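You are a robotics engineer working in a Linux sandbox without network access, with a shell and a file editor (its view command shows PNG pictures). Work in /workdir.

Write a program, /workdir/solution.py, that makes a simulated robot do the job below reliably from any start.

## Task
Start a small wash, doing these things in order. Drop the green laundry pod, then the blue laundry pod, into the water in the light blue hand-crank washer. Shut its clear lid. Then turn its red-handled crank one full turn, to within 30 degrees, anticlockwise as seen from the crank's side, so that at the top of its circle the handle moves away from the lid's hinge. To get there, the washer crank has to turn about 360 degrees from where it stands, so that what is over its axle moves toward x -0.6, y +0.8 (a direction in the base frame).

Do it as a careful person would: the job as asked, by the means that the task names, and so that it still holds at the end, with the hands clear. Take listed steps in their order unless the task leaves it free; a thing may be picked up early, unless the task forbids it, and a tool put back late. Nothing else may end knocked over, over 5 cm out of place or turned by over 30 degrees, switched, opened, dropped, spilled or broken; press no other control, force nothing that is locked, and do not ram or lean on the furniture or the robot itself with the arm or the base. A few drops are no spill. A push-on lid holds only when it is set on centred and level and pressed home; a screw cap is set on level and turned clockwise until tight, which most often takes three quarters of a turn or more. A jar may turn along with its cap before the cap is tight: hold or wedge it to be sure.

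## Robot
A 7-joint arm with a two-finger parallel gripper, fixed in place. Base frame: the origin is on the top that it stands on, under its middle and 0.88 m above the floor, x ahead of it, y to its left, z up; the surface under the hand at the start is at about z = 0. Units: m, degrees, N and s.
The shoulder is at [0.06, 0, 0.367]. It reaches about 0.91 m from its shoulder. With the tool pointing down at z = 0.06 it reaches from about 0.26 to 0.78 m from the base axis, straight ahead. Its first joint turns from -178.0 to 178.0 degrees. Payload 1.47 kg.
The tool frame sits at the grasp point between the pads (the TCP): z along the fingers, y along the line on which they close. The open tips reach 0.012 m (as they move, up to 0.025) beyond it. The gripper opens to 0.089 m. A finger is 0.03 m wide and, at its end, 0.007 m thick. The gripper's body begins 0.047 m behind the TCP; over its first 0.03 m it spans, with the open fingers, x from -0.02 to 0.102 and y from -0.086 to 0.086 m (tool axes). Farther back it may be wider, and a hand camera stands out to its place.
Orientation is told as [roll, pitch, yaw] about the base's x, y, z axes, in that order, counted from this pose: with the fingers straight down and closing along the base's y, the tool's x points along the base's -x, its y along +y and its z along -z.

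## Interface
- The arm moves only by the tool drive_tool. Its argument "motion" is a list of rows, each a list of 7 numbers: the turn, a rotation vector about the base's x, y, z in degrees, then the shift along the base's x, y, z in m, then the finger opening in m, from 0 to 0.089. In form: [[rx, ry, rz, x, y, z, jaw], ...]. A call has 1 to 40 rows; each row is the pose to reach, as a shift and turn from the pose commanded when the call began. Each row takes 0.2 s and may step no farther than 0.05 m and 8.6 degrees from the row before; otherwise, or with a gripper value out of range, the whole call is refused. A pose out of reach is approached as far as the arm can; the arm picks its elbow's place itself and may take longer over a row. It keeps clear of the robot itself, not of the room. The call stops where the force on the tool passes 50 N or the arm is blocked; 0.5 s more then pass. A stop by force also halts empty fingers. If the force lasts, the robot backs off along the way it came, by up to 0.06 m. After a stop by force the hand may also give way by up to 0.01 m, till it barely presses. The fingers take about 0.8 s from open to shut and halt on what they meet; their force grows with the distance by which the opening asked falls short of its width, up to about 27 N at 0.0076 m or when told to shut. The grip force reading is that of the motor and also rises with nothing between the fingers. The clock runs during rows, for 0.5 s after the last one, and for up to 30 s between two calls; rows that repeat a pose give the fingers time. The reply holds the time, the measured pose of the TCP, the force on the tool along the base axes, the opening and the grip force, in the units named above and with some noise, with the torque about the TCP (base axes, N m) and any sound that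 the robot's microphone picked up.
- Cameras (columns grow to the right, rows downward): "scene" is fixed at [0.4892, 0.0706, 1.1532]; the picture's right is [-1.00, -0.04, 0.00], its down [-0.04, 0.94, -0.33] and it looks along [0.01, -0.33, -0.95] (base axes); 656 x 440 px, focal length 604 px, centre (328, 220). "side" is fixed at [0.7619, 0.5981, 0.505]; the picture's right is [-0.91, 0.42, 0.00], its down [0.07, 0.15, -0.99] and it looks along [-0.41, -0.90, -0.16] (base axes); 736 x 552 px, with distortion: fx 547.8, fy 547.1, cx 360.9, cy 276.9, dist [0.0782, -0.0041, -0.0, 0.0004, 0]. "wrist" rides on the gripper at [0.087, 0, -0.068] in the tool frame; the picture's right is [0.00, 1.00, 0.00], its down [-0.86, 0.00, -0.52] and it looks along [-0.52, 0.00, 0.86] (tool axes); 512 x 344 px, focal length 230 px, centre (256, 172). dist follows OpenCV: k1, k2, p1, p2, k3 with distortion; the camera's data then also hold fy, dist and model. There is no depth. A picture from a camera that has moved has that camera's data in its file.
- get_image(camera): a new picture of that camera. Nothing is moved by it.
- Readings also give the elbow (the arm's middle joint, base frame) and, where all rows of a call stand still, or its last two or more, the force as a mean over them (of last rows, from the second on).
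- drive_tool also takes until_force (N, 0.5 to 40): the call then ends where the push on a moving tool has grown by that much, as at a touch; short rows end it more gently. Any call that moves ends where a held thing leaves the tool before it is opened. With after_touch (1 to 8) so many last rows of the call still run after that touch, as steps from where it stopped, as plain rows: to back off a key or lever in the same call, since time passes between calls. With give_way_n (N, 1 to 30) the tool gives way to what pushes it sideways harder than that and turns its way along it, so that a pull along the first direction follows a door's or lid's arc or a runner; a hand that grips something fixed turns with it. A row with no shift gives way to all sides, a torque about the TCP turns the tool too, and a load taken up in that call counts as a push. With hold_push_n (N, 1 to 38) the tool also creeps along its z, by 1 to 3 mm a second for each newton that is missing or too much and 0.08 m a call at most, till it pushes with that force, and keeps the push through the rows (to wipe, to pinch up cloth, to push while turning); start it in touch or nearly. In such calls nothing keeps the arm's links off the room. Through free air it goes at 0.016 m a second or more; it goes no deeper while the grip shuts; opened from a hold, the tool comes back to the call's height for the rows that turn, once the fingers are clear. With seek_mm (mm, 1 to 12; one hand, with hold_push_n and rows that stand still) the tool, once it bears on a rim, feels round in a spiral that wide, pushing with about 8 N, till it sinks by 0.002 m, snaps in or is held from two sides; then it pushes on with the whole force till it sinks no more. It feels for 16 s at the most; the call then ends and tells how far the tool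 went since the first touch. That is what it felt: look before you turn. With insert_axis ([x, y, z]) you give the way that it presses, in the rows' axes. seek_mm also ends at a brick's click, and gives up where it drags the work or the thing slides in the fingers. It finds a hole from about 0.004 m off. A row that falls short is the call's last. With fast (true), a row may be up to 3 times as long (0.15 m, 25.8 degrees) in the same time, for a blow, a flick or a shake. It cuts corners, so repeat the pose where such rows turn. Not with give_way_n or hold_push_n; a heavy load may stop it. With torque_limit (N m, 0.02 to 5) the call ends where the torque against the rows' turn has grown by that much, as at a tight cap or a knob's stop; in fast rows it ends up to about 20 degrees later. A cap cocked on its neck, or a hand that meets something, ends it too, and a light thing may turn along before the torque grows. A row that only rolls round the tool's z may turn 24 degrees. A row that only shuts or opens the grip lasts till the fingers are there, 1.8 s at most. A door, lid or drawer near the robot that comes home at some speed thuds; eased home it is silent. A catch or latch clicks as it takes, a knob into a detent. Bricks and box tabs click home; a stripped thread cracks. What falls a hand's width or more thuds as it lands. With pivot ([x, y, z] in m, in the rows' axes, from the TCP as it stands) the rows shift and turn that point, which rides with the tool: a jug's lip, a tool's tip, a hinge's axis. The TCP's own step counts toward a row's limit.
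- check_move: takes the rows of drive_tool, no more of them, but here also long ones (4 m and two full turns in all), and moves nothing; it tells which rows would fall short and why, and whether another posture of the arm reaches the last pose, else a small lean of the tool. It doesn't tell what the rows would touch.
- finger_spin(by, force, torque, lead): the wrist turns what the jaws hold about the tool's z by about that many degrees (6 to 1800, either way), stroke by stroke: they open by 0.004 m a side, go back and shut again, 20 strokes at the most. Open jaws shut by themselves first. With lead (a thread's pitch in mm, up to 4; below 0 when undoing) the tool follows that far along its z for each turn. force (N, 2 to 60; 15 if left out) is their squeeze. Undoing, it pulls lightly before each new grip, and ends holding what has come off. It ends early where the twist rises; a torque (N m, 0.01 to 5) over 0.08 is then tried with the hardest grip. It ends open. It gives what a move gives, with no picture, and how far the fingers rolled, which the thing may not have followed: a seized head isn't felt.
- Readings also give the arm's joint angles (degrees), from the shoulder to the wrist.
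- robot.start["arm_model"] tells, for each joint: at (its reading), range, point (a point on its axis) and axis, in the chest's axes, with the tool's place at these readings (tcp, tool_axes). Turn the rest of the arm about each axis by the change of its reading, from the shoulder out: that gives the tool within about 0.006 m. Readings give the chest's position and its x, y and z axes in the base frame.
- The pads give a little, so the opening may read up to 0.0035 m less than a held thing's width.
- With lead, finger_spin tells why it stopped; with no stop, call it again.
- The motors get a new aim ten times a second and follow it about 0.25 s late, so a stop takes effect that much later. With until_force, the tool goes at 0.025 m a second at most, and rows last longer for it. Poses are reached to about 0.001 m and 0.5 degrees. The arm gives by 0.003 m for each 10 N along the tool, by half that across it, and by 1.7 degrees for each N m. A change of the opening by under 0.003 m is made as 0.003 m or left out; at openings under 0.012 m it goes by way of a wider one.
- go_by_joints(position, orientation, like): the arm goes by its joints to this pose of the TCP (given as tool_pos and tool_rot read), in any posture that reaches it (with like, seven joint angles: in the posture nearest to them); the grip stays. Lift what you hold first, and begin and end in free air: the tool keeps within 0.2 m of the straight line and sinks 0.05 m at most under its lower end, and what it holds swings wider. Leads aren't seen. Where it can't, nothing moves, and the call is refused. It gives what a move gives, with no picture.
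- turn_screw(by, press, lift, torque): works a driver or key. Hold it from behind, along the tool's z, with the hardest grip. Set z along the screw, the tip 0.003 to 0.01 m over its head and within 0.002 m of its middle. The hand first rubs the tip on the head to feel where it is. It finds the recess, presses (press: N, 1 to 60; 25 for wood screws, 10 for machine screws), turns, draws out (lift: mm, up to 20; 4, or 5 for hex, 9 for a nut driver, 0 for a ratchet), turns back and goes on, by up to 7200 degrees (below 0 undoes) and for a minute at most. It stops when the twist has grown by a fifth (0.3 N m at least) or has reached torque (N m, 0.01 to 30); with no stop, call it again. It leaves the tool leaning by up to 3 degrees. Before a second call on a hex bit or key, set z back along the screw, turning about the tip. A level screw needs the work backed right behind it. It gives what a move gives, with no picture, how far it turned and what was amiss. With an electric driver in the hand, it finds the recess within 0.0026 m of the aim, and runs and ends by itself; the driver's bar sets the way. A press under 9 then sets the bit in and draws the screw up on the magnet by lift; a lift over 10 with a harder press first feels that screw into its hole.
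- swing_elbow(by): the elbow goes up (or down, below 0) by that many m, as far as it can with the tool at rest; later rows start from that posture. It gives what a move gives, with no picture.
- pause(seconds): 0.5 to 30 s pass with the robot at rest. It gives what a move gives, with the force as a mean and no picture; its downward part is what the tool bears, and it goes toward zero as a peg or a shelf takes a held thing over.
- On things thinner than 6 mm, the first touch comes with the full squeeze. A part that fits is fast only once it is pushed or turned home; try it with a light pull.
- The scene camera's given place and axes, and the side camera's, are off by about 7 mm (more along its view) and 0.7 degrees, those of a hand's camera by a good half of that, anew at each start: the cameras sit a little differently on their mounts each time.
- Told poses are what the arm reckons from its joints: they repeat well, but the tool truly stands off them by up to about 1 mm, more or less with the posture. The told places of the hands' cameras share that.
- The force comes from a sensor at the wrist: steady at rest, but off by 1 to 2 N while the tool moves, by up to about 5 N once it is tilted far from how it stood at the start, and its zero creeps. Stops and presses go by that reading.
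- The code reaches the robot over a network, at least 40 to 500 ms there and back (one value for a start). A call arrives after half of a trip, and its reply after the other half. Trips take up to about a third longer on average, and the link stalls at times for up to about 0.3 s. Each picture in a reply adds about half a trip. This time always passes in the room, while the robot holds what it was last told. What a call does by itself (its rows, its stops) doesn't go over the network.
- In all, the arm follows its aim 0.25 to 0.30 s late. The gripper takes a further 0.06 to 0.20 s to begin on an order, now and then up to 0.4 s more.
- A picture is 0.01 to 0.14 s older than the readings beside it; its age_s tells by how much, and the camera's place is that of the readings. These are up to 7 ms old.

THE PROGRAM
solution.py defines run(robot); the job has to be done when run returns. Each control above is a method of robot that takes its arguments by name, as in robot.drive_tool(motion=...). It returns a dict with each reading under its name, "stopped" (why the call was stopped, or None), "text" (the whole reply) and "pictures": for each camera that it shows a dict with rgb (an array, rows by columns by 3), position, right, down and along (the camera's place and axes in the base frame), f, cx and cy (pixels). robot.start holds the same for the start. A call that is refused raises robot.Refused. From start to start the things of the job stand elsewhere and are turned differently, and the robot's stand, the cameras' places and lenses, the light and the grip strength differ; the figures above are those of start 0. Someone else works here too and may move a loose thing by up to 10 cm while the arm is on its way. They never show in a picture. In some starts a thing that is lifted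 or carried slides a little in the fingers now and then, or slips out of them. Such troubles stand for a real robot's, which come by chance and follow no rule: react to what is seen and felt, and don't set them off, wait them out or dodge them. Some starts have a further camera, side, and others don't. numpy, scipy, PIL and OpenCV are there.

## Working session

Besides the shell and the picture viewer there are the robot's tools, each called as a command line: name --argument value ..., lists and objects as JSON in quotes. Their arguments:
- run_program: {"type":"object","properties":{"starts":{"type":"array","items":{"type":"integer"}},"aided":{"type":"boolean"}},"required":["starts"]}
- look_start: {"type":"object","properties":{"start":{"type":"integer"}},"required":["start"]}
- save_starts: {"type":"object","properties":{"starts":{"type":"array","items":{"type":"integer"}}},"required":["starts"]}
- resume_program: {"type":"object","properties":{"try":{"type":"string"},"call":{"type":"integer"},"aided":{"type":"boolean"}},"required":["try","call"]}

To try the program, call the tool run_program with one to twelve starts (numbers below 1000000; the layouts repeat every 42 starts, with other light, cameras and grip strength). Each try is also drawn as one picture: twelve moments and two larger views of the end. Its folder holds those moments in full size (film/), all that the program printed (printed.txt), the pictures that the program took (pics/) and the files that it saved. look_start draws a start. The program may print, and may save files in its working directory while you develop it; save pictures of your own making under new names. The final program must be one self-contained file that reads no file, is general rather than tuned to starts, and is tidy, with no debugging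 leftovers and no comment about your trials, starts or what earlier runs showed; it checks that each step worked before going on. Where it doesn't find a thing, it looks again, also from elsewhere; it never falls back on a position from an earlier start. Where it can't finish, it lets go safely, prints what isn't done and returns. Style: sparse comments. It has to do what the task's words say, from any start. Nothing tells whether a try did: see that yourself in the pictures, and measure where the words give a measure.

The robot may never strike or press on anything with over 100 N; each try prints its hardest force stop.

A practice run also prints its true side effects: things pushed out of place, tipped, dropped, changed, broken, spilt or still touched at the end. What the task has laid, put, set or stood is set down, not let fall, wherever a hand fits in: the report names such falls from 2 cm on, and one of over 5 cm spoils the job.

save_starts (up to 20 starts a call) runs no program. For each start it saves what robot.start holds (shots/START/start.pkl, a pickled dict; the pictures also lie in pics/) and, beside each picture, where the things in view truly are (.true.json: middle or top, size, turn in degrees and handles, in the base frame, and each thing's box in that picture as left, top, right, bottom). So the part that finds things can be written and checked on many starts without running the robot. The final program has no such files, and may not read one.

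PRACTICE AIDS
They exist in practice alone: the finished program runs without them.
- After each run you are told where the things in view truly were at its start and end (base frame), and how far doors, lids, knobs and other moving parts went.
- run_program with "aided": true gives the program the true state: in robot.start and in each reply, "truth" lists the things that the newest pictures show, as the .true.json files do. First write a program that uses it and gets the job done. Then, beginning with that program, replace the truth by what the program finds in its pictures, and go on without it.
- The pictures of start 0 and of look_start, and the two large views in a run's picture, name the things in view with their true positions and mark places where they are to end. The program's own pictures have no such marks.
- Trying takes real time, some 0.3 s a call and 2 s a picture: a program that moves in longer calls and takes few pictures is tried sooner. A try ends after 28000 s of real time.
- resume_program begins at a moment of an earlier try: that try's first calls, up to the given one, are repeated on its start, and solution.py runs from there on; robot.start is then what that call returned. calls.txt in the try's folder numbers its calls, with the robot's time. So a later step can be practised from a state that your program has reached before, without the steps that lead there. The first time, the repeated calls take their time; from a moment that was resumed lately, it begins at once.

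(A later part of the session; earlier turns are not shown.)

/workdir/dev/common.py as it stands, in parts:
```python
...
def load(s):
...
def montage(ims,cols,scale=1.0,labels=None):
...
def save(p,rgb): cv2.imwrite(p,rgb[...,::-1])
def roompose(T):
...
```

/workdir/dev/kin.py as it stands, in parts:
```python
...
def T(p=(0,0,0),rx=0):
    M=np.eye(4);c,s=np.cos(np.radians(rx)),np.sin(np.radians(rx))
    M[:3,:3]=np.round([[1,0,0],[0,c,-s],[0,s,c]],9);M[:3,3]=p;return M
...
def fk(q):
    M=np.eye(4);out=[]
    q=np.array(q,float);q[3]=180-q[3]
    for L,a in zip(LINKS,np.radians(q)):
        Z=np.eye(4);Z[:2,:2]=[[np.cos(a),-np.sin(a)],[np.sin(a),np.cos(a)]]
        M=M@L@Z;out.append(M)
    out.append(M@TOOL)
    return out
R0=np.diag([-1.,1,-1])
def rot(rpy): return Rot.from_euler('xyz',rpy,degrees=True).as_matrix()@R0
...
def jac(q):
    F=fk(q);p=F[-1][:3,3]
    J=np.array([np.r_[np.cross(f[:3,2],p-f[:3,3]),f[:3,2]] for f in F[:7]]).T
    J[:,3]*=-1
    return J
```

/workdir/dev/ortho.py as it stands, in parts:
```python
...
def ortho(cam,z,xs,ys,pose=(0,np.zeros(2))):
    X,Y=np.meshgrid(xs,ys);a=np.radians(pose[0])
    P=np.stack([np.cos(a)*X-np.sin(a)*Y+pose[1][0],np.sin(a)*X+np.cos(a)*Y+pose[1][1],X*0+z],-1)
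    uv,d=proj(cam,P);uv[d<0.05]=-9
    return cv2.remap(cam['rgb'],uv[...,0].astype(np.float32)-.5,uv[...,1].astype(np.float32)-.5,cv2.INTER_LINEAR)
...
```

View /workdir/dev/a.png

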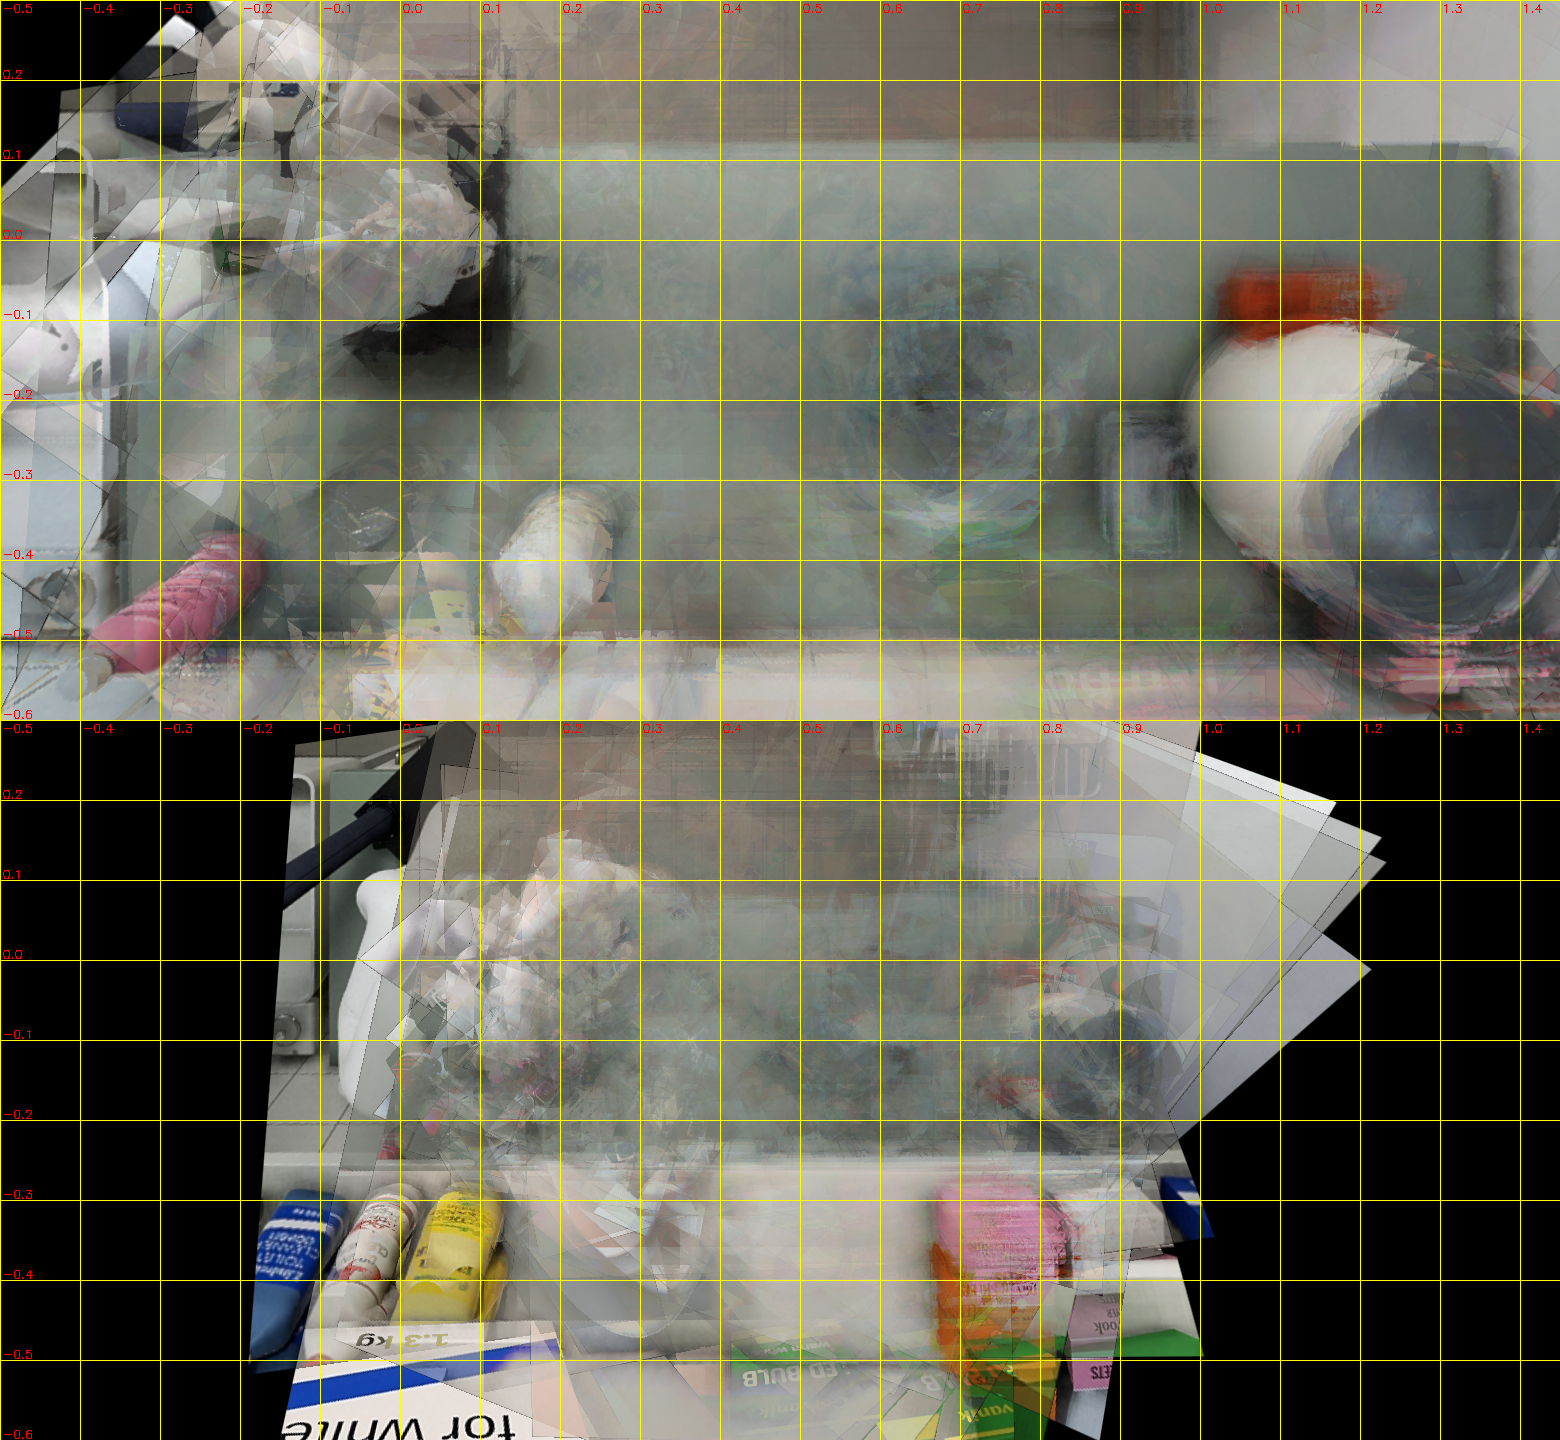

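```bash
cd /workdir/dev
cat > explib.py <<'E'
import pickle
def ik(p,R,q):
    q=np.array(q,float)
    for i in range(200):
        M=fk(q)[-1];e=np.r_[p-M[:3,3],Rot.from_matrix(R@M[:3,:3].T).as_rotvec()]
        if np.abs(e).max()<1e-5: break
        J=jac(q);d=J.T@np.linalg.solve(J@J.T+1e-4*np.eye(6),e);q+=np.degrees(d*min(1,0.2/np.abs(d).max()))
        q=np.clip(q,[-172,-114,-172,0,-172,-92,-172],[172,116,172,178,172,175,172])
    return q
def frame(z,x):
    z=np.array(z,float);z/=np.linalg.norm(z);x=np.array(x,float);x-=z*(x@z);x/=np.linalg.norm(x)
    return np.c_[x,np.cross(z,x),z]
class A:
    def __init__(s,robot):
        s.robot=robot;s.r=robot.start;s.jaw=0.089;s.T=robot.start['truth'];s.pics=[]
    def thing(s,n): return [t for t in s.r.get('truth',s.T) if t['name']==n]
    def show(s,tag):
        r=s.r;print(tag,r['t'],r['stopped'],r['tool_pos'],r['tool_rot'],'F',r['wrist_force'],r['ft_torque'],r['opening'],r['grip_force'],r['joint angles'],[t['now'] for t in r.get('truth',[]) if 'now' in t],[l for l in r['text'].split('\n') if 'sound' in l or 'hear' in l])
    def joints(s,p,R,like):
        q=ik(p,R,like)
        s.r=s.robot.go_by_joints(position=list(map(float,p)),orientation=Rot.from_matrix(R@R0).as_euler('xyz',degrees=True).tolist(),like=q.tolist());s.p,s.R=np.array(p),R;s.show('go')
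    def path(s,poses,tag='mv',jaw=None,**kw):
        if jaw is not None: s.jaw=jaw
        rows=[[*Rot.from_matrix(R@s.R.T).as_rotvec(degrees=True),*(p-s.p),s.jaw] for p,R in poses]
        s.r=s.robot.drive_tool(motion=np.array(rows).tolist(),**kw)
        if s.r['stopped']: s.p,s.R=np.array(s.r['tool_pos']),rot(s.r['tool_rot'])
        else: s.p,s.R=poses[-1]
        s.show(tag)
    def line(s,p,R=None,step=0.02,**kw):
        R=s.R if R is None else R;p=np.array(p,float);v=Rot.from_matrix(R@s.R.T).as_rotvec()
        n=int(max(1,np.ceil(np.linalg.norm(p-s.p)/step),np.ceil(np.degrees(np.linalg.norm(v))/6)))
        s.path([(s.p+(p-s.p)*t,Rot.from_rotvec(v*t).as_matrix()@s.R) for t in np.arange(1,n+1)/n],**kw)
    def pic(s,c='wrist'):
        r=s.robot.get_image(camera=c);s.pics.append((c,r['pictures'][c],s.r['joint angles'],r.get('truth')));return r
E
cat kin.py explib.py > ../solution.py; cat >> ../solution.py <<'E'
def run(robot):
    a=A(robot);Z=np.array([0,0,1.])
    C=a.thing('washer crank')[0];L=a.thing('hand-crank washer lid')[0]
    X=np.array(C['axis']);X/=np.linalg.norm(X);Y=np.cross(Z,X);c=np.array(C['pivot'])-0.135*X;c[2]=0
    print(c,(np.array(L['pivot'])-c)@Y)
    W=lambda x,y,z:c+x*X+y*Y+z*Z
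    pods=a.thing('laundry pod')
    a.joints(np.array([0.4,0.15,0.45]),frame(-Z,[0,1,0]),[20,0,0,90,0,90,-70]);a.pic()
    p=np.array(pods[0]['centre']);y=np.radians(pods[0]['yaw']+180);R=frame(-Z,[np.cos(y),np.sin(y),0])
    a.joints(p+0.15*Z,R,[20,0,0,130,0,50,-20]);a.pic()
    a.line(p+0.06*Z);a.pic()
    a.line([p[0],p[1],0.028],step=0.01);a.pic()
    for j in (0.05,0.044,0.04,0.036,0.032,0.028,0.024): a.line(a.p,jaw=j,tag='grip%g'%j)
    a.pic()
    a.line(p+0.15*Z);a.pic();a.pic('side')
    a.joints(np.array([0.4,0.15,0.35]),frame(-Z,[0,1,0]),[20,0,0,90,0,90,-70]);a.pic()
    a.line(W(0,-0.035,0.33),frame(-Z,-Y));a.pic()
    a.line(W(0,-0.035,0.25));a.pic()
    a.line(a.p,jaw=0.06);a.r=robot.pause(seconds=1);a.show('after');print(a.r['text']);a.pic()
    a.line(W(0,-0.035,0.33));a.pic()
    for k in range(6):
        a.pic('scene') if k==0 else 0
    a.line(W(0.05,-0.16,0.33),jaw=0.089);a.pic()
    a.line(W(0.17,-0.16,0.25));a.pic()
    a.line(W(0.17,-0.16,0.14),frame(-Z+0.4*Y,-Y));a.pic()
    a.line(W(0.28,-0.1,0.2),frame(-Z,X-Y));a.pic()
    a.line(W(0.3,0,0.3),frame(-Z,X-0.5*Y));a.pic()
    pickle.dump((a.pics,c,X),open('pics.pkl','wb'))
E
```

```text
(no output)
```

run_program --starts '[29]' --aided true

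```text
start 29: the program ran to its end; ended at 55 s after 41 calls; force stops 0; side effects: none; picture: runs/006_start29/film.png
truly, at the start (base frame, m): laundry pod middle [0.277, 0.078, 0.009], turned -139.0 degrees; hand-crank washer middle [0.694, -0.032, 0.109], turned -167.0 degrees; laundry pod middle [0.5, 0.091, 0.009], turned 120.0 degrees; hand-crank washer lid middle [0.713, -0.11, 0.333], turned to 74.7 degrees (shut 0.0, open 100.0); washer crank middle [0.535, -0.057, 0.201], turned to -0.0 degrees (shut 0.0, open 360.0)
truly, at the end (base frame, m): laundry pod middle [0.625, -0.011, 0.102], turned -28.0 degrees; hand-crank washer middle [0.694, -0.032, 0.109], turned -167.0 degrees; laundry pod middle [0.5, 0.091, 0.009], turned 120.0 degrees; hand-crank washer lid middle [0.713, -0.11, 0.333], turned to 74.7 degrees (shut 0.0, open 100.0); washer crank middle [0.535, -0.057, 0.201], turned to -0.1 degrees (shut 0.0, open 360.0); detergent dispenser pump middle [0.21, -0.342, 0.22], slid to -0.0 (shut 0.0, open 0.014); detergent dispenser middle [0.21, -0.359, 0.097], turned -180.0 degrees
truly, parts that move: hand-crank washer lid turns from 0 (shut) to 100 (open) degrees: 74.7 at the start, 74.7 to 74.7 on the way, 74.7 at the end; washer crank turns from 0 (shut) to 360 (open) degrees: -0 at the start, -0.1 to -0 on the way, -0.1 at the end; detergent dispenser pump slides from 0 (shut) to 14 (open) mm: -0 at the start, -0 to -0 on the way, -0 at the end; top centre laundry drawer slides from 0 (shut) to 420 (open) mm: 0 at the start, 0 to 0 on the way, 0 at the end; right laundry drawer slides from 0 (shut) to 420 (open) mm: 0 at the start, 0 to 0 on the way, 0 at the end; spin dryer power switch turns from 0 (shut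) to 12 (open) degrees: -0 at the start, -0 to -0 on the way, -0 at the end
2.1, -2.2, -11.3, -19.5] [74.7, -0.0, 0.0, 0.0] []
mv 24.0 None [0.2768, 0.0774, 0.1588] [-0.1, 0.1, -139.0] F [0.0, -0.1, -0.2] [0.03, -0.01, 0.0] 0.0299 18.5 [20.0, -30.0, -0.6, 176.1, -0.3, 33.8, -21.2] [74.7, -0.0, -0.0, 0.0] []
go 26.8 None [0.4001, 0.1501, 0.3495] [-0.1, 0.1, -89.8] F [0.0, 0.0, -0.3] [0.01, 0.0, -0.01] 0.0297 21.7 [21.9, -19.8, 1.7, 133.0, 0.7, 66.8, -67.0] [74.7, -0.0] []
mv 31.2 None [0.6864, 0.0127, 0.3302] [0.0, 0.0, -77.5] F [0.4, -0.3, -0.1] [0.03, 0.06, 0.0] 0.0297 21.0 [6.5, 32.2, -7.8, 72.5, 4.2, 75.6, -103.6] [74.7, -0.0] []
mv 33.6 None [0.6857, 0.013, 0.2499] [0.0, -0.1, -77.5] F [0.1, -0.3, 0.1] [0.04, 0.02, 0.0] 0.0297 21.7 [6.4, 34.5, -6.9, 82.0, 4.3, 63.8, -103.7] [74.7, -0.0, -0.0, 0.0] []
mv 35.5 None [0.6858, 0.013, 0.2501] [0.0, -0.1, -77.5] F [0.4, -0.5, 0.0] [0.08, 0.06, 0.0] 0.0596 0.0 [6.4, 34.5, -6.9, 81.9, 4.3, 63.8, -103.7] [74.7, -0.1, -0.0, 0.0] []
after 37.3 None [0.6858, 0.013, 0.2501] [0.0, -0.1, -77.5] F [0.3, 0.1, 0.2] [-0.01, 0.05, 0.0] 0.0596 0.1 [6.4, 34.5, -6.9, 81.9, 4.3, 63.8, -103.7] [74.7, -0.1, -0.0, 0.0] []
t: 37.3
tool_pos: [0.6858, 0.013, 0.2501]
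tool_rot: [0.0, -0.1, -77.5]
wrist_force: [0.3, 0.1, 0.2]
mean force: [0.19, -0.26, 0.08]
ft_torque: [-0.01, 0.05, 0.0]
opening: 0.0596
grip_force: 0.1
joint angles: [6.4, 34.5, -6.9, 81.9, 4.3, 63.8, -103.7]
elbow: [0.268, 0.0168, 0.579]
chest position: [0.0, 0.0, 0.367]
chest axes: [[1.0, 0.0, 0.0], [0.0, 1.0, 0.0], [0.0, 0.0, 1.0]]
mv 39.5 None [0.6856, 0.0129, 0.33] [0.0, -0.1, -77.5] F [0.2, -0.2, -0.3] [0.03, 0.03, 0.0] 0.0596 0.0 [5.7, 31.9, -6.6, 72.9, 3.5, 75.4, -103.2] [74.7, -0.1] []
mv 42.6 None [0.61, 0.1237, 0.3293] [0.0, -0.1, -77.5] F [-0.1, -0.2, 0.2] [0.03, -0.01, -0.01] 0.0888 0.1 [15.3, 18.0, -3.1, 93.5, 0.9, 68.6, -90.3] [74.7, -0.1] []
mv 45.5 None [0.4927, 0.0972, 0.25] [0.1, -0.1, -77.5] F [0.1, -0.4, 0.1] [0.04, 0.02, -0.02] 0.0888 0.0 [15.2, 0.6, -2.5, 129.7, -0.1, 49.6, -89.7] [74.7, -0.1, 0.0] []
mv 47.9 None [0.4934, 0.0975, 0.1402] [0.1, -21.8, -77.5] F [0.3, -0.4, 0.0] [0.06, 0.04, 0.0] 0.0888 0.0 [27.2, 17.0, -7.0, 130.7, -31.5, 40.0, -56.4] [74.7, -0.1, 0.0] []
mv 51.1 None [0.398, 0.015, 0.1999] [0.4, -0.2, -32.3] F [0.3, -0.1, 0.0] [0.02, 0.05, -0.01] 0.0888 0.1 [16.6, -13.4, -14.7, 154.1, -5.1, 38.6, -141.4] [74.7, -0.1, 0.0, -0.0] []
mv 54.0 None [0.4006, -0.0879, 0.3003] [0.2, -0.3, -13.8] F [0.4, -0.6, -0.2] [0.08, 0.05, 0.0] 0.0888 0.0 [12.5, -23.7, -25.1, 142.6, -11.3, 59.3, -171.2] [74.7, -0.1, -0.0] []
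```

```bash
cd /workdir; R=$(ls -d runs/* | tail -1); head -19 $R/printed.txt | cut -c1-220; cd dev; python3 -c "
from common import *
P,c,X=pickle.load(open('../$R/pics.pkl','rb'))
P=[p for p in P if p[0]=='wrist']
save('a.png',montage([p[1]['rgb'] for p in P],3,1,list(range(len(P)))))"
```

```text
[ 0.69372169 -0.02142982  0.        ] 0.12047108826869599
go 2.3 None [0.4001, 0.1503, 0.4504] [-0.2, 0.0, -90.0] F [0.2, -0.1, 0.2] [0.01, 0.03, 0.0] 0.0888 0.0 [21.5, -20.3, 1.9, 116.9, 0.7, 83.6, -66.9] [74.7, -0.0] []
go 5.0 None [0.2769, 0.0773, 0.1588] [0.2, 0.1, -138.9] F [0.2, -0.1, 0.3] [0.02, 0.03, -0.01] 0.0888 0.1 [19.6, -30.0, 0.2, 176.2, -0.1, 33.6, -21.2] [74.7, -0.0, -0.0, 0.0] []
mv 7.2 None [0.2774, 0.0783, 0.069] [0.1, 0.0, -138.9] F [0.0, 0.2, -0.4] [-0.02, -0.01, -0.01] 0.0888 0.1 [19.4, 3.4, -0.3, 175.3, -2.2, 1.2, -19.7] [74.7, -0.0, 0.0, 0.0] []
mv 9.6 None [0.2772, 0.0783, 0.0276] [0.1, 0.0, -138.9] F [0.0, 0.2, 0.0] [-0.03, 0.01, 0.01] 0.0888 0.0 [20.7, 19.6, -1.5, 172.0, -2.3, -11.7, -19.5] [74.7, -0.0, 0.0, 0.0] []
grip0.05 11.6 None [0.2769, 0.0782, 0.0277] [0.1, 0.0, -138.9] F [0.4, 0.1, -0.2] [-0.02, 0.07, 0.0] 0.0499 0.0 [20.7, 19.6, -1.5, 172.1, -2.3, -11.7, -19.5] [74.7, -0.0, 0.0, 0.0] []
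grip0.044 12.9 None [0.2769, 0.0782, 0.0277] [0.1, 0.0, -138.9] F [0.1, 0.1, -0.2] [-0.01, 0.03, 0.0] 0.0439 0.0 [20.7, 19.6, -1.5, 172.1, -2.3, -11.7, -19.5] [74.7, -0.0, 0.0, 0.0] []
grip0.04 14.1 None [0.2769, 0.0782, 0.0277] [0.1, 0.0, -139.0] F [0.4, 0.0, 0.1] [0.0, 0.05, 0.0] 0.04 0.1 [20.7, 19.6, -1.5, 172.1, -2.3, -11.7, -19.5] [74.7, -0.0, 0.0, 0.0] []
grip0.036 16.1 None [0.2769, 0.0782, 0.0279] [0.1, 0.0, -139.0] F [0.2, 0.0, -0.1] [0.0, 0.02, 0.01] 0.0363 2.7 [20.8, 19.5, -1.5, 172.1, -2.2, -11.6, -19.5] [74.7, -0.0, 0.0, 0.0] []
grip0.032 17.8 None [0.2767, 0.078, 0.0283] [0.1, 0.0, -139.0] F [0.2, -0.2, -0.1] [0.02, 0.03, 0.0] 0.0407 0.0 [20.8, 19.4, -1.6, 172.1, -2.2, -11.5, -19.5] [74.7, -0.0, 0.0, 0.0] []
grip0.028 19.6 None [0.2769, 0.0781, 0.0285] [0.1, 0.0, -139.0] F [0.4, -0.1, 1.8] [0.01, 0.0, -0.01] 0.0315 12.3 [20.9, 19.3, -1.6, 172.1, -2.2, -11.5, -19.5] [74.7, -0.0, 0.0, 0.0] []
grip0.024 20.8 None [0.2768, 0.078, 0.0287] [0.1, -0.1, -139.0] F [-0.3, -0.3, 0.0] [0.03, -0.03, 0.0] 0.0297 21.9 [20.8, 19.2, -1.6, 172.1, -2.2, -11.3, -19.5] [74.7, -0.0, 0.0, 0.0] []
mv 24.0 None [0.2768, 0.0774, 0.1588] [-0.1, 0.1, -139.0] F [0.0, -0.1, -0.2] [0.03, -0.01, 0.0] 0.0299 18.5 [20.0, -30.0, -0.6, 176.1, -0.3, 33.8, -21.2] [74.7, -0.0, -0.0, 0.0] []
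go 26.8 None [0.4001, 0.1501, 0.3495] [-0.1, 0.1, -89.8] F [0.0, 0.0, -0.3] [0.01, 0.0, -0.01] 0.0297 21.7 [21.9, -19.8, 1.7, 133.0, 0.7, 66.8, -67.0] [74.7, -0.0] []
mv 31.2 None [0.6864, 0.0127, 0.3302] [0.0, 0.0, -77.5] F [0.4, -0.3, -0.1] [0.03, 0.06, 0.0] 0.0297 21.0 [6.5, 32.2, -7.8, 72.5, 4.2, 75.6, -103.6] [74.7, -0.0] []
mv 33.6 None [0.6857, 0.013, 0.2499] [0.0, -0.1, -77.5] F [0.1, -0.3, 0.1] [0.04, 0.02, 0.0] 0.0297 21.7 [6.4, 34.5, -6.9, 82.0, 4.3, 63.8, -103.7] [74.7, -0.0, -0.0, 0.0] []
mv 35.5 None [0.6858, 0.013, 0.2501] [0.0, -0.1, -77.5] F [0.4, -0.5, 0.0] [0.08, 0.06, 0.0] 0.0596 0.0 [6.4, 34.5, -6.9, 81.9, 4.3, 63.8, -103.7] [74.7, -0.1, -0.0, 0.0] []
after 37.3 None [0.6858, 0.013, 0.2501] [0.0, -0.1, -77.5] F [0.3, 0.1, 0.2] [-0.01, 0.05, 0.0] 0.0596 0.1 [6.4, 34.5, -6.9, 81.9, 4.3, 63.8, -103.7] [74.7, -0.1, -0.0, 0.0] []
t: 37.3
```

View /workdir/dev/a.png

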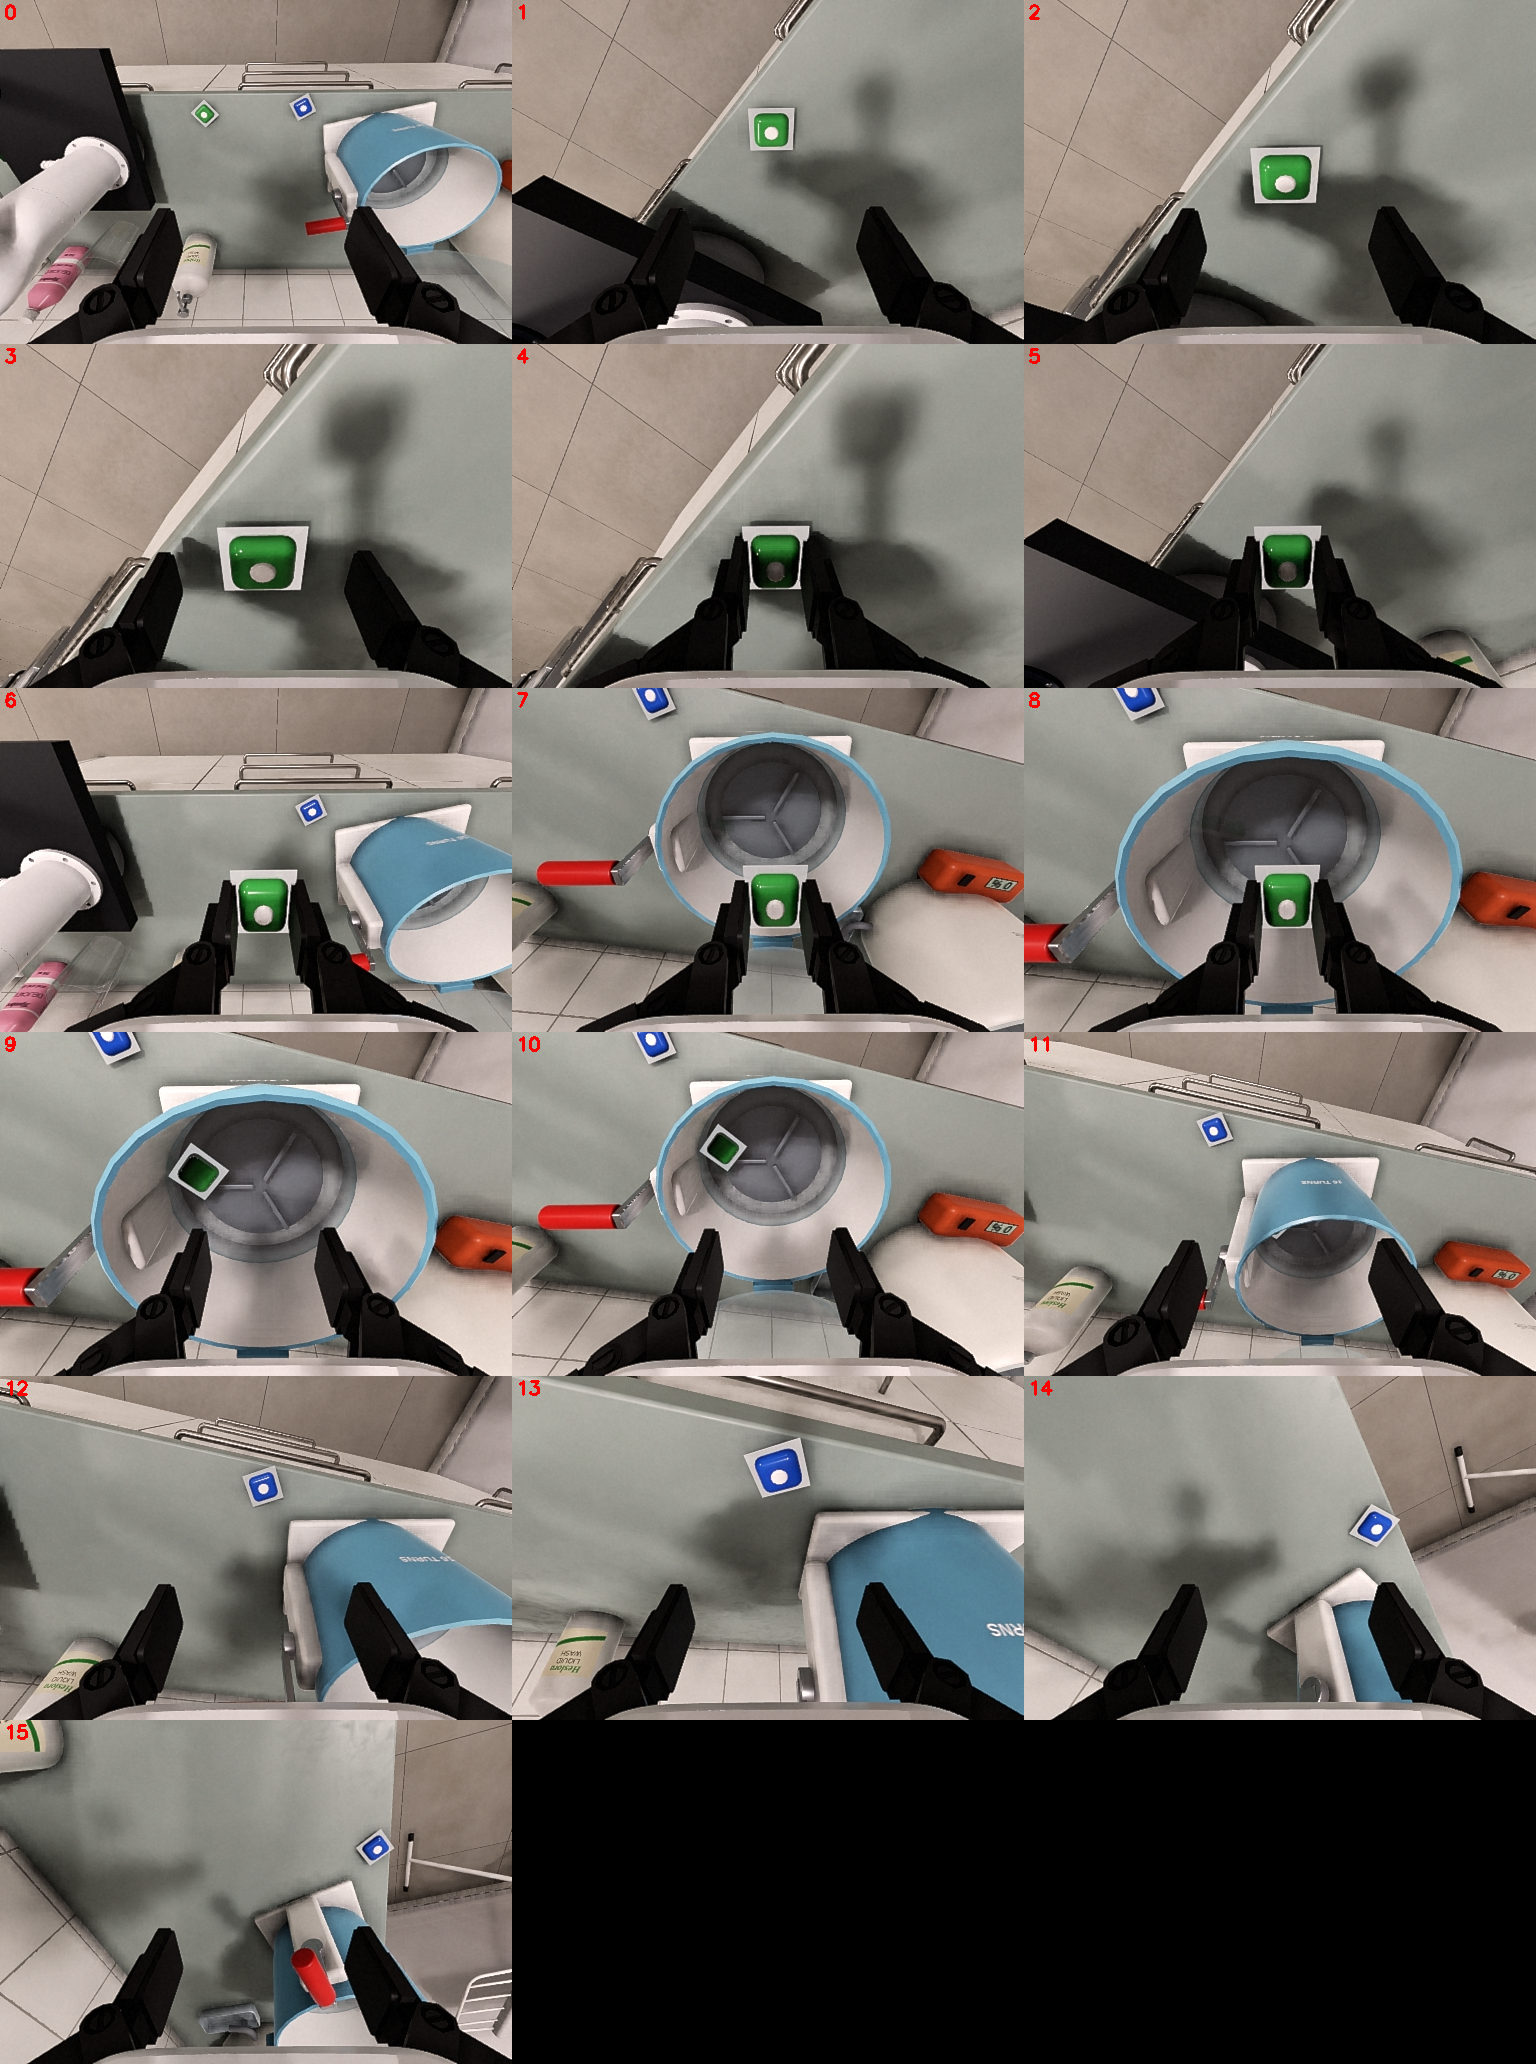

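```bash
cd /workdir/dev
cat kin.py explib.py > ../solution.py; cat >> ../solution.py <<'E'
def run(robot):
    a=A(robot);Z=np.array([0,0,1.])
    C=a.thing('washer crank')[0];L=a.thing('hand-crank washer lid')[0]
    X=np.array(C['axis']);X/=np.linalg.norm(X);Y=np.cross(Z,X);c=np.array(C['pivot'])-0.135*X;c[2]=0
    W=lambda x,y,z:c+x*X+y*Y+z*Z
    a.joints(W(0,0.13,0.5),frame(-Z,-X),[0,20,0,70,0,90,0]);a.pic()
    a.line(W(0,0.13,0.43),jaw=0.0);a.pic();a.pic('side')
    for ang in range(78,-6,-6):
        t=np.radians(max(ang,0))
        u,n=0.205,0.005
        p=W(0,0.12-u*np.cos(t)+n*np.sin(t)+0.015*np.sin(t),0.216+u*np.sin(t)+n*np.cos(t)+0.025)
        a.line(p,tag='lid%d'%ang,step=0.01)
    a.line(a.p-0.02*Z,until_force=10,step=0.002);a.pic();a.pic('side')
    a.line(a.p+0.08*Z,jaw=0.089);a.pic();a.pic('side');a.pic('scene')
    R=frame(-Z-0.35*X,X)
    H=lambda t:W(0.195,-0.075*np.sin(t),0.15+0.075*np.cos(t))
    a.joints(H(0)-0.08*R[:,2],R,[40,10,-40,120,0,60,-160]);a.pic()
    a.line(H(0)-0.0*R[:,2],jaw=0.06);a.pic()
    a.line(a.p,jaw=0.0);a.pic()
    for k in range(12):
        a.path([(H(np.radians(30*k+6*i)),R) for i in range(1,6)],tag='crank%d'%(30*k+30))
        if k%3==2: a.pic();a.pic('side')
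    a.line(a.p,jaw=0.06);a.line(a.p-0.08*R[:,2]);a.pic()
    pickle.dump((a.pics,c,X),open('pics.pkl','wb'))
E
```

```text
(no output)
```

run_program --starts '[29]' --aided true

```text
start 29: the program crashed; ended at 0 s after 1 calls; force stops 0; side effects: none; picture: runs/007_start29/film.png
truly, at the start (base frame, m): laundry pod middle [0.277, 0.078, 0.009], turned -139.0 degrees; hand-crank washer middle [0.694, -0.032, 0.109], turned -167.0 degrees; laundry pod middle [0.5, 0.091, 0.009], turned 120.0 degrees; hand-crank washer lid middle [0.713, -0.11, 0.333], turned to 74.7 degrees (shut 0.0, open 100.0); washer crank middle [0.535, -0.057, 0.201], turned to -0.0 degrees (shut 0.0, open 360.0)
truly, at the end (base frame, m): laundry pod middle [0.277, 0.078, 0.009], turned -139.0 degrees; hand-crank washer middle [0.694, -0.032, 0.109], turned -167.0 degrees; laundry pod middle [0.5, 0.091, 0.009], turned 120.0 degrees; hand-crank washer lid middle [0.713, -0.11, 0.333], turned to 74.7 degrees (shut 0.0, open 100.0); washer crank middle [0.535, -0.057, 0.201], turned to -0.0 degrees (shut 0.0, open 360.0)
truly, parts that move: hand-crank washer lid turns from 0 (shut) to 100 (open) degrees: 74.7 at the start, 74.7 to 74.7 on the way, 74.7 at the end; washer crank turns from 0 (shut) to 360 (open) degrees: -0 at the start, -0 to -0 on the way, -0 at the end
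Traceback (most recent call last):
  File "solution.py", line 69, in run
    a.joints(W(0,0.13,0.5),frame(-Z,-X),[0,20,0,70,0,90,0]);a.pic()
    ~~~~~~~~^^^^^^^^^^^^^^^^^^^^^^^^^^^^^^^^^^^^^^^^^^^^^^^
  File "solution.py", line 50, in joints
    s.r=s.robot.go_by_joints(position=list(map(float,p)),orientation=Rot.from_matrix(R@R0).as_euler('xyz',degrees=True).tolist(),like=q.tolist());s.p,s.R=np.array(p),R;s.show('go')
        ~~~~~~~~~~~~~~~~~~~~^^^^^^^^^^^^^^^^^^^^^^^^^^^^^^^^^^^^^^^^^^^^^^^^^^^^^^^^^^^^^^^^^^^^^^^^^^^^^^^^^^^^^^^^^^^^^^^^^^^^^^^^^^^^^^^^^^^^^
Refused: it found no way there; nothing moved
```

```bash
cd /workdir; R=$(ls -d runs/* | tail -1); head -22 $R/printed.txt | cut -c1-220 | sed 's/\] \[[^]]*\] F/] F/'; cd dev; python3 -c "
from common import *
P,c,X=pickle.load(open('../$R/pics.pkl','rb'))
ims=[p[1]['rgb'] if p[0]=='wrist' else p[1]['rgb'][150:494,60:572] for p in P if p[0]!='scene']
k=[0,1,2,3,4,5,7,9,12,13,14,15]
save('a.png',montage([ims[i] for i in k],3,1,k))"
```

```text
Traceback (most recent call last):
  File "solution.py", line 69, in run
    a.joints(W(0,0.13,0.5),frame(-Z,-X),[0,20,0,70,0,90,0]);a.pic()
    ~~~~~~~~^^^^^^^^^^^^^^^^^^^^^^^^^^^^^^^^^^^^^^^^^^^^^^^
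  File "solution.py", line 50, in joints
    s.r=s.robot.go_by_joints(position=list(map(float,p)),orientation=Rot.from_matrix(R@R0).as_euler('xyz',degrees=True).tolist(),like=q.tolist());s.p,s.R=np.array(p),R;s.show('go')
        ~~~~~~~~~~~~~~~~~~~~^^^^^^^^^^^^^^^^^^^^^^^^^^^^^^^^^^^^^^^^^^^^^^^^^^^^^^^^^^^^^^^^^^^^^^^^^^^^^^^^^^^^^^^^^^^^^^^^^^^^^^^^^^^^^^^^^^^^^
Refused: it found no way there; nothing movedTraceback (most recent call last):
  File "<string>", line 3, in <module>
    P,c,X=pickle.load(open('../runs/007_start29/pics.pkl','rb'))
                      ~~~~^^^^^^^^^^^^^^^^^^^^^^^^^^^^^^^^^^^^^
FileNotFoundError: [Errno 2] No such file or directory: '../runs/007_start29/pics.pkl'
```

View /workdir/dev/a.png

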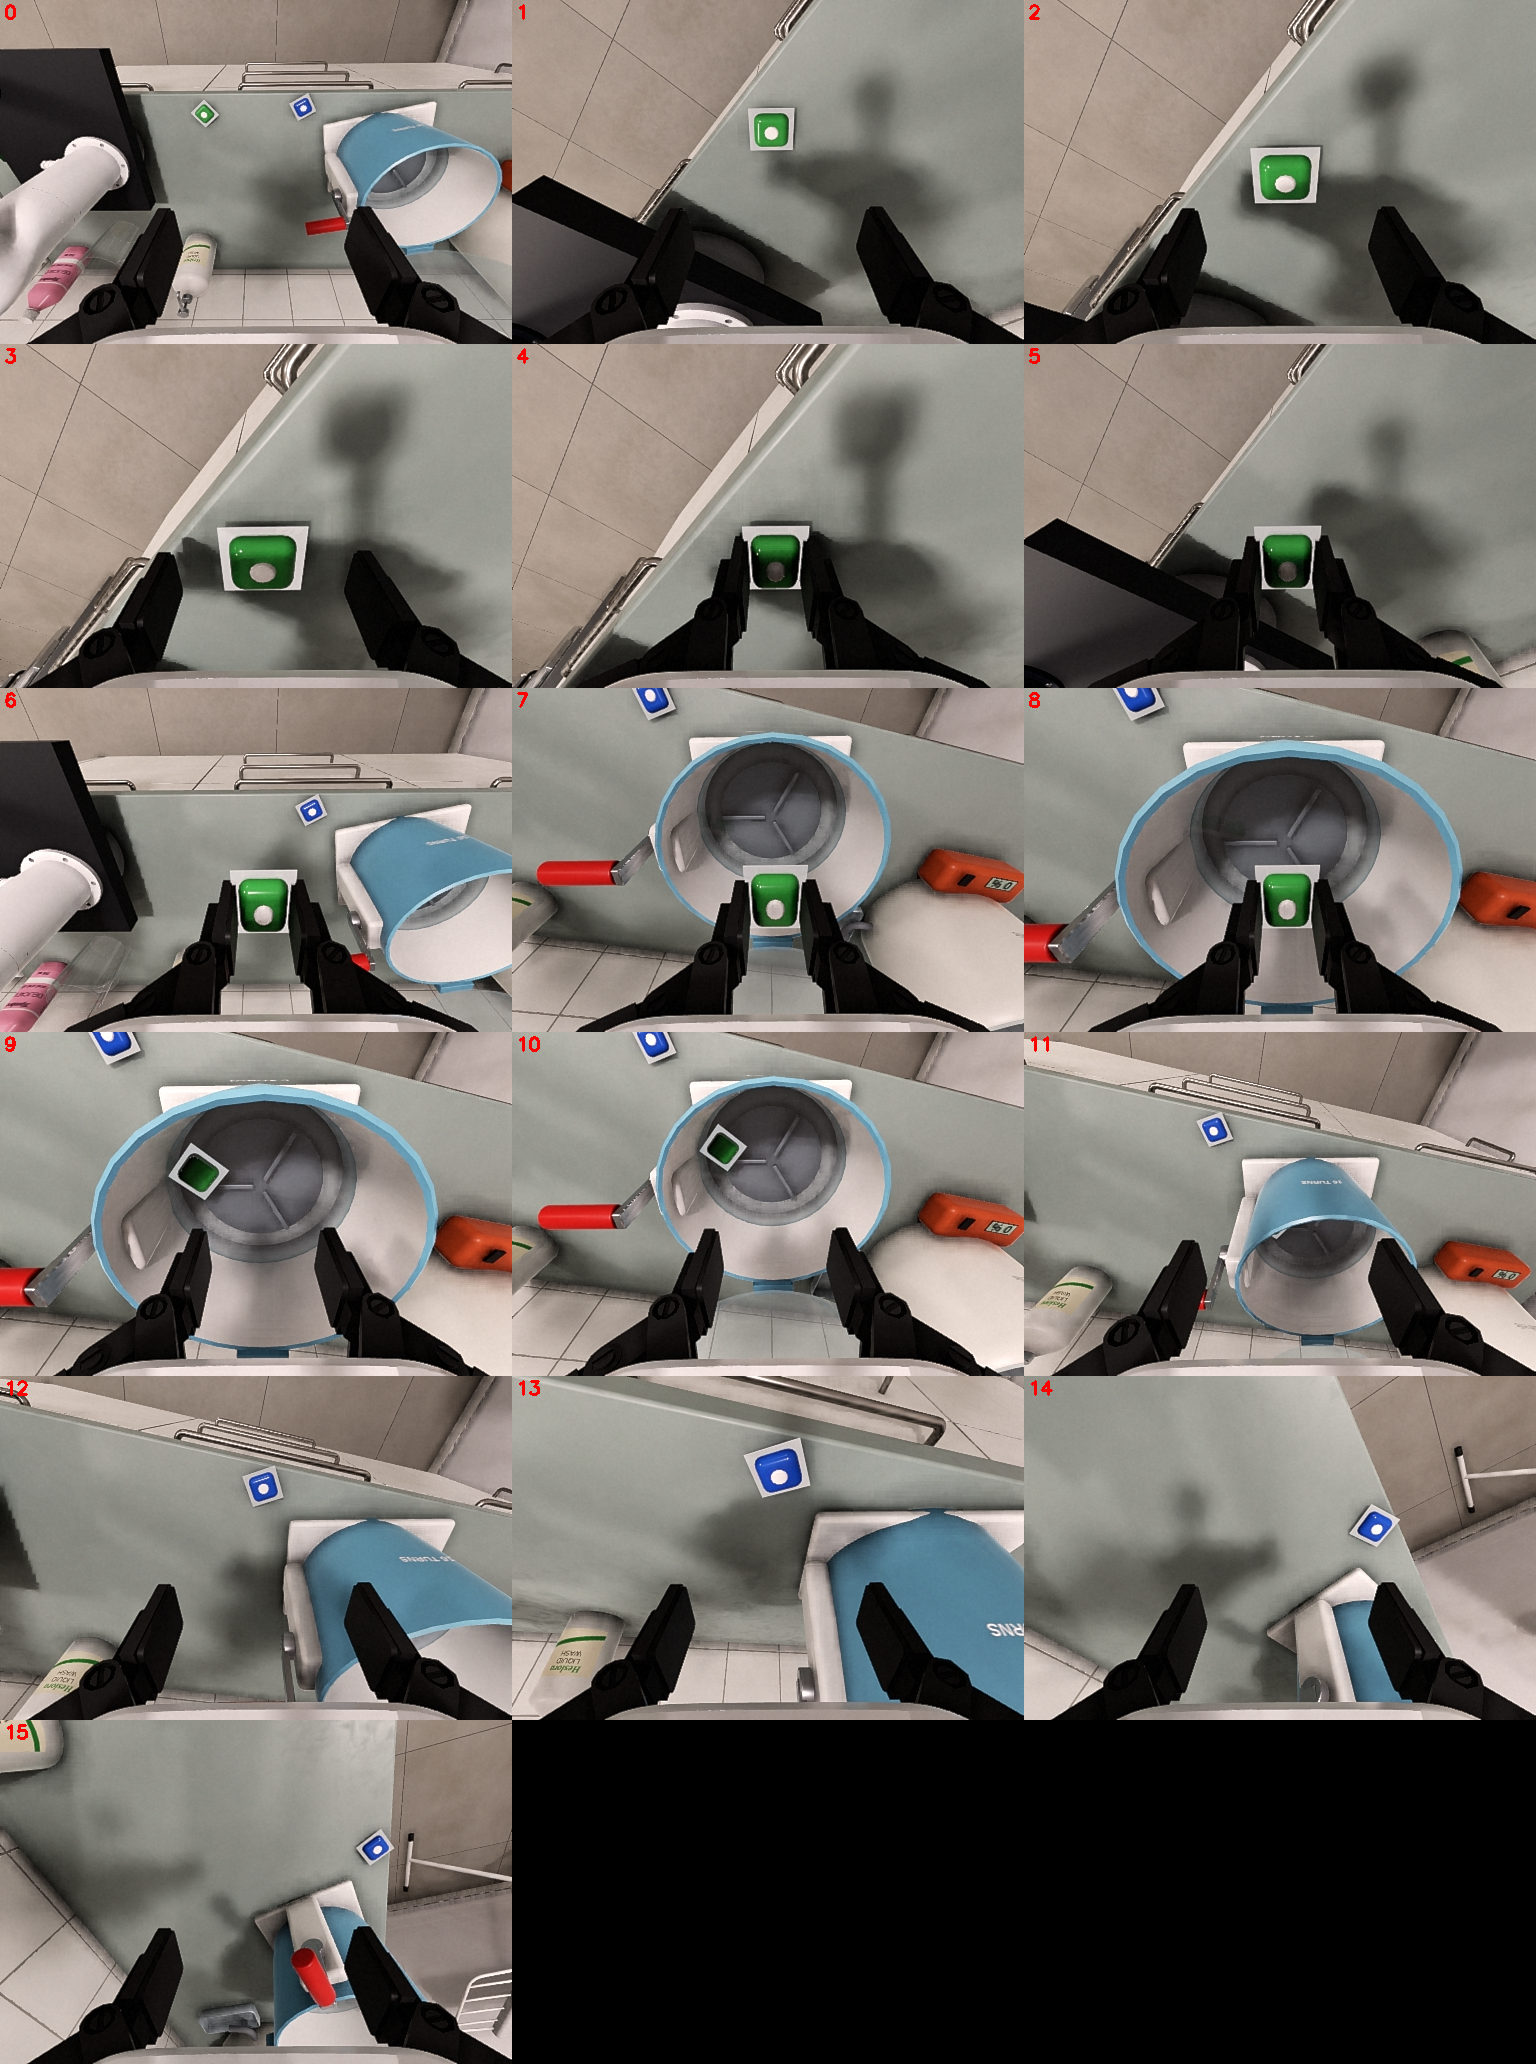

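```bash
cd /workdir; sed -i 's/a.joints(W(0,0.13,0.5),frame(-Z,-X)/a.joints(W(0,0.13,0.5),frame(-Z-0.6*X,-X)/; s/^        a.line(p,tag=.lid/        a.line(p+0.013*X,tag='"'"'lid/' solution.py; grep -n "tag='lid" solution.py
```

```text
75:        a.line(p+0.013*X,tag='lid%d'%ang,step=0.01)
```

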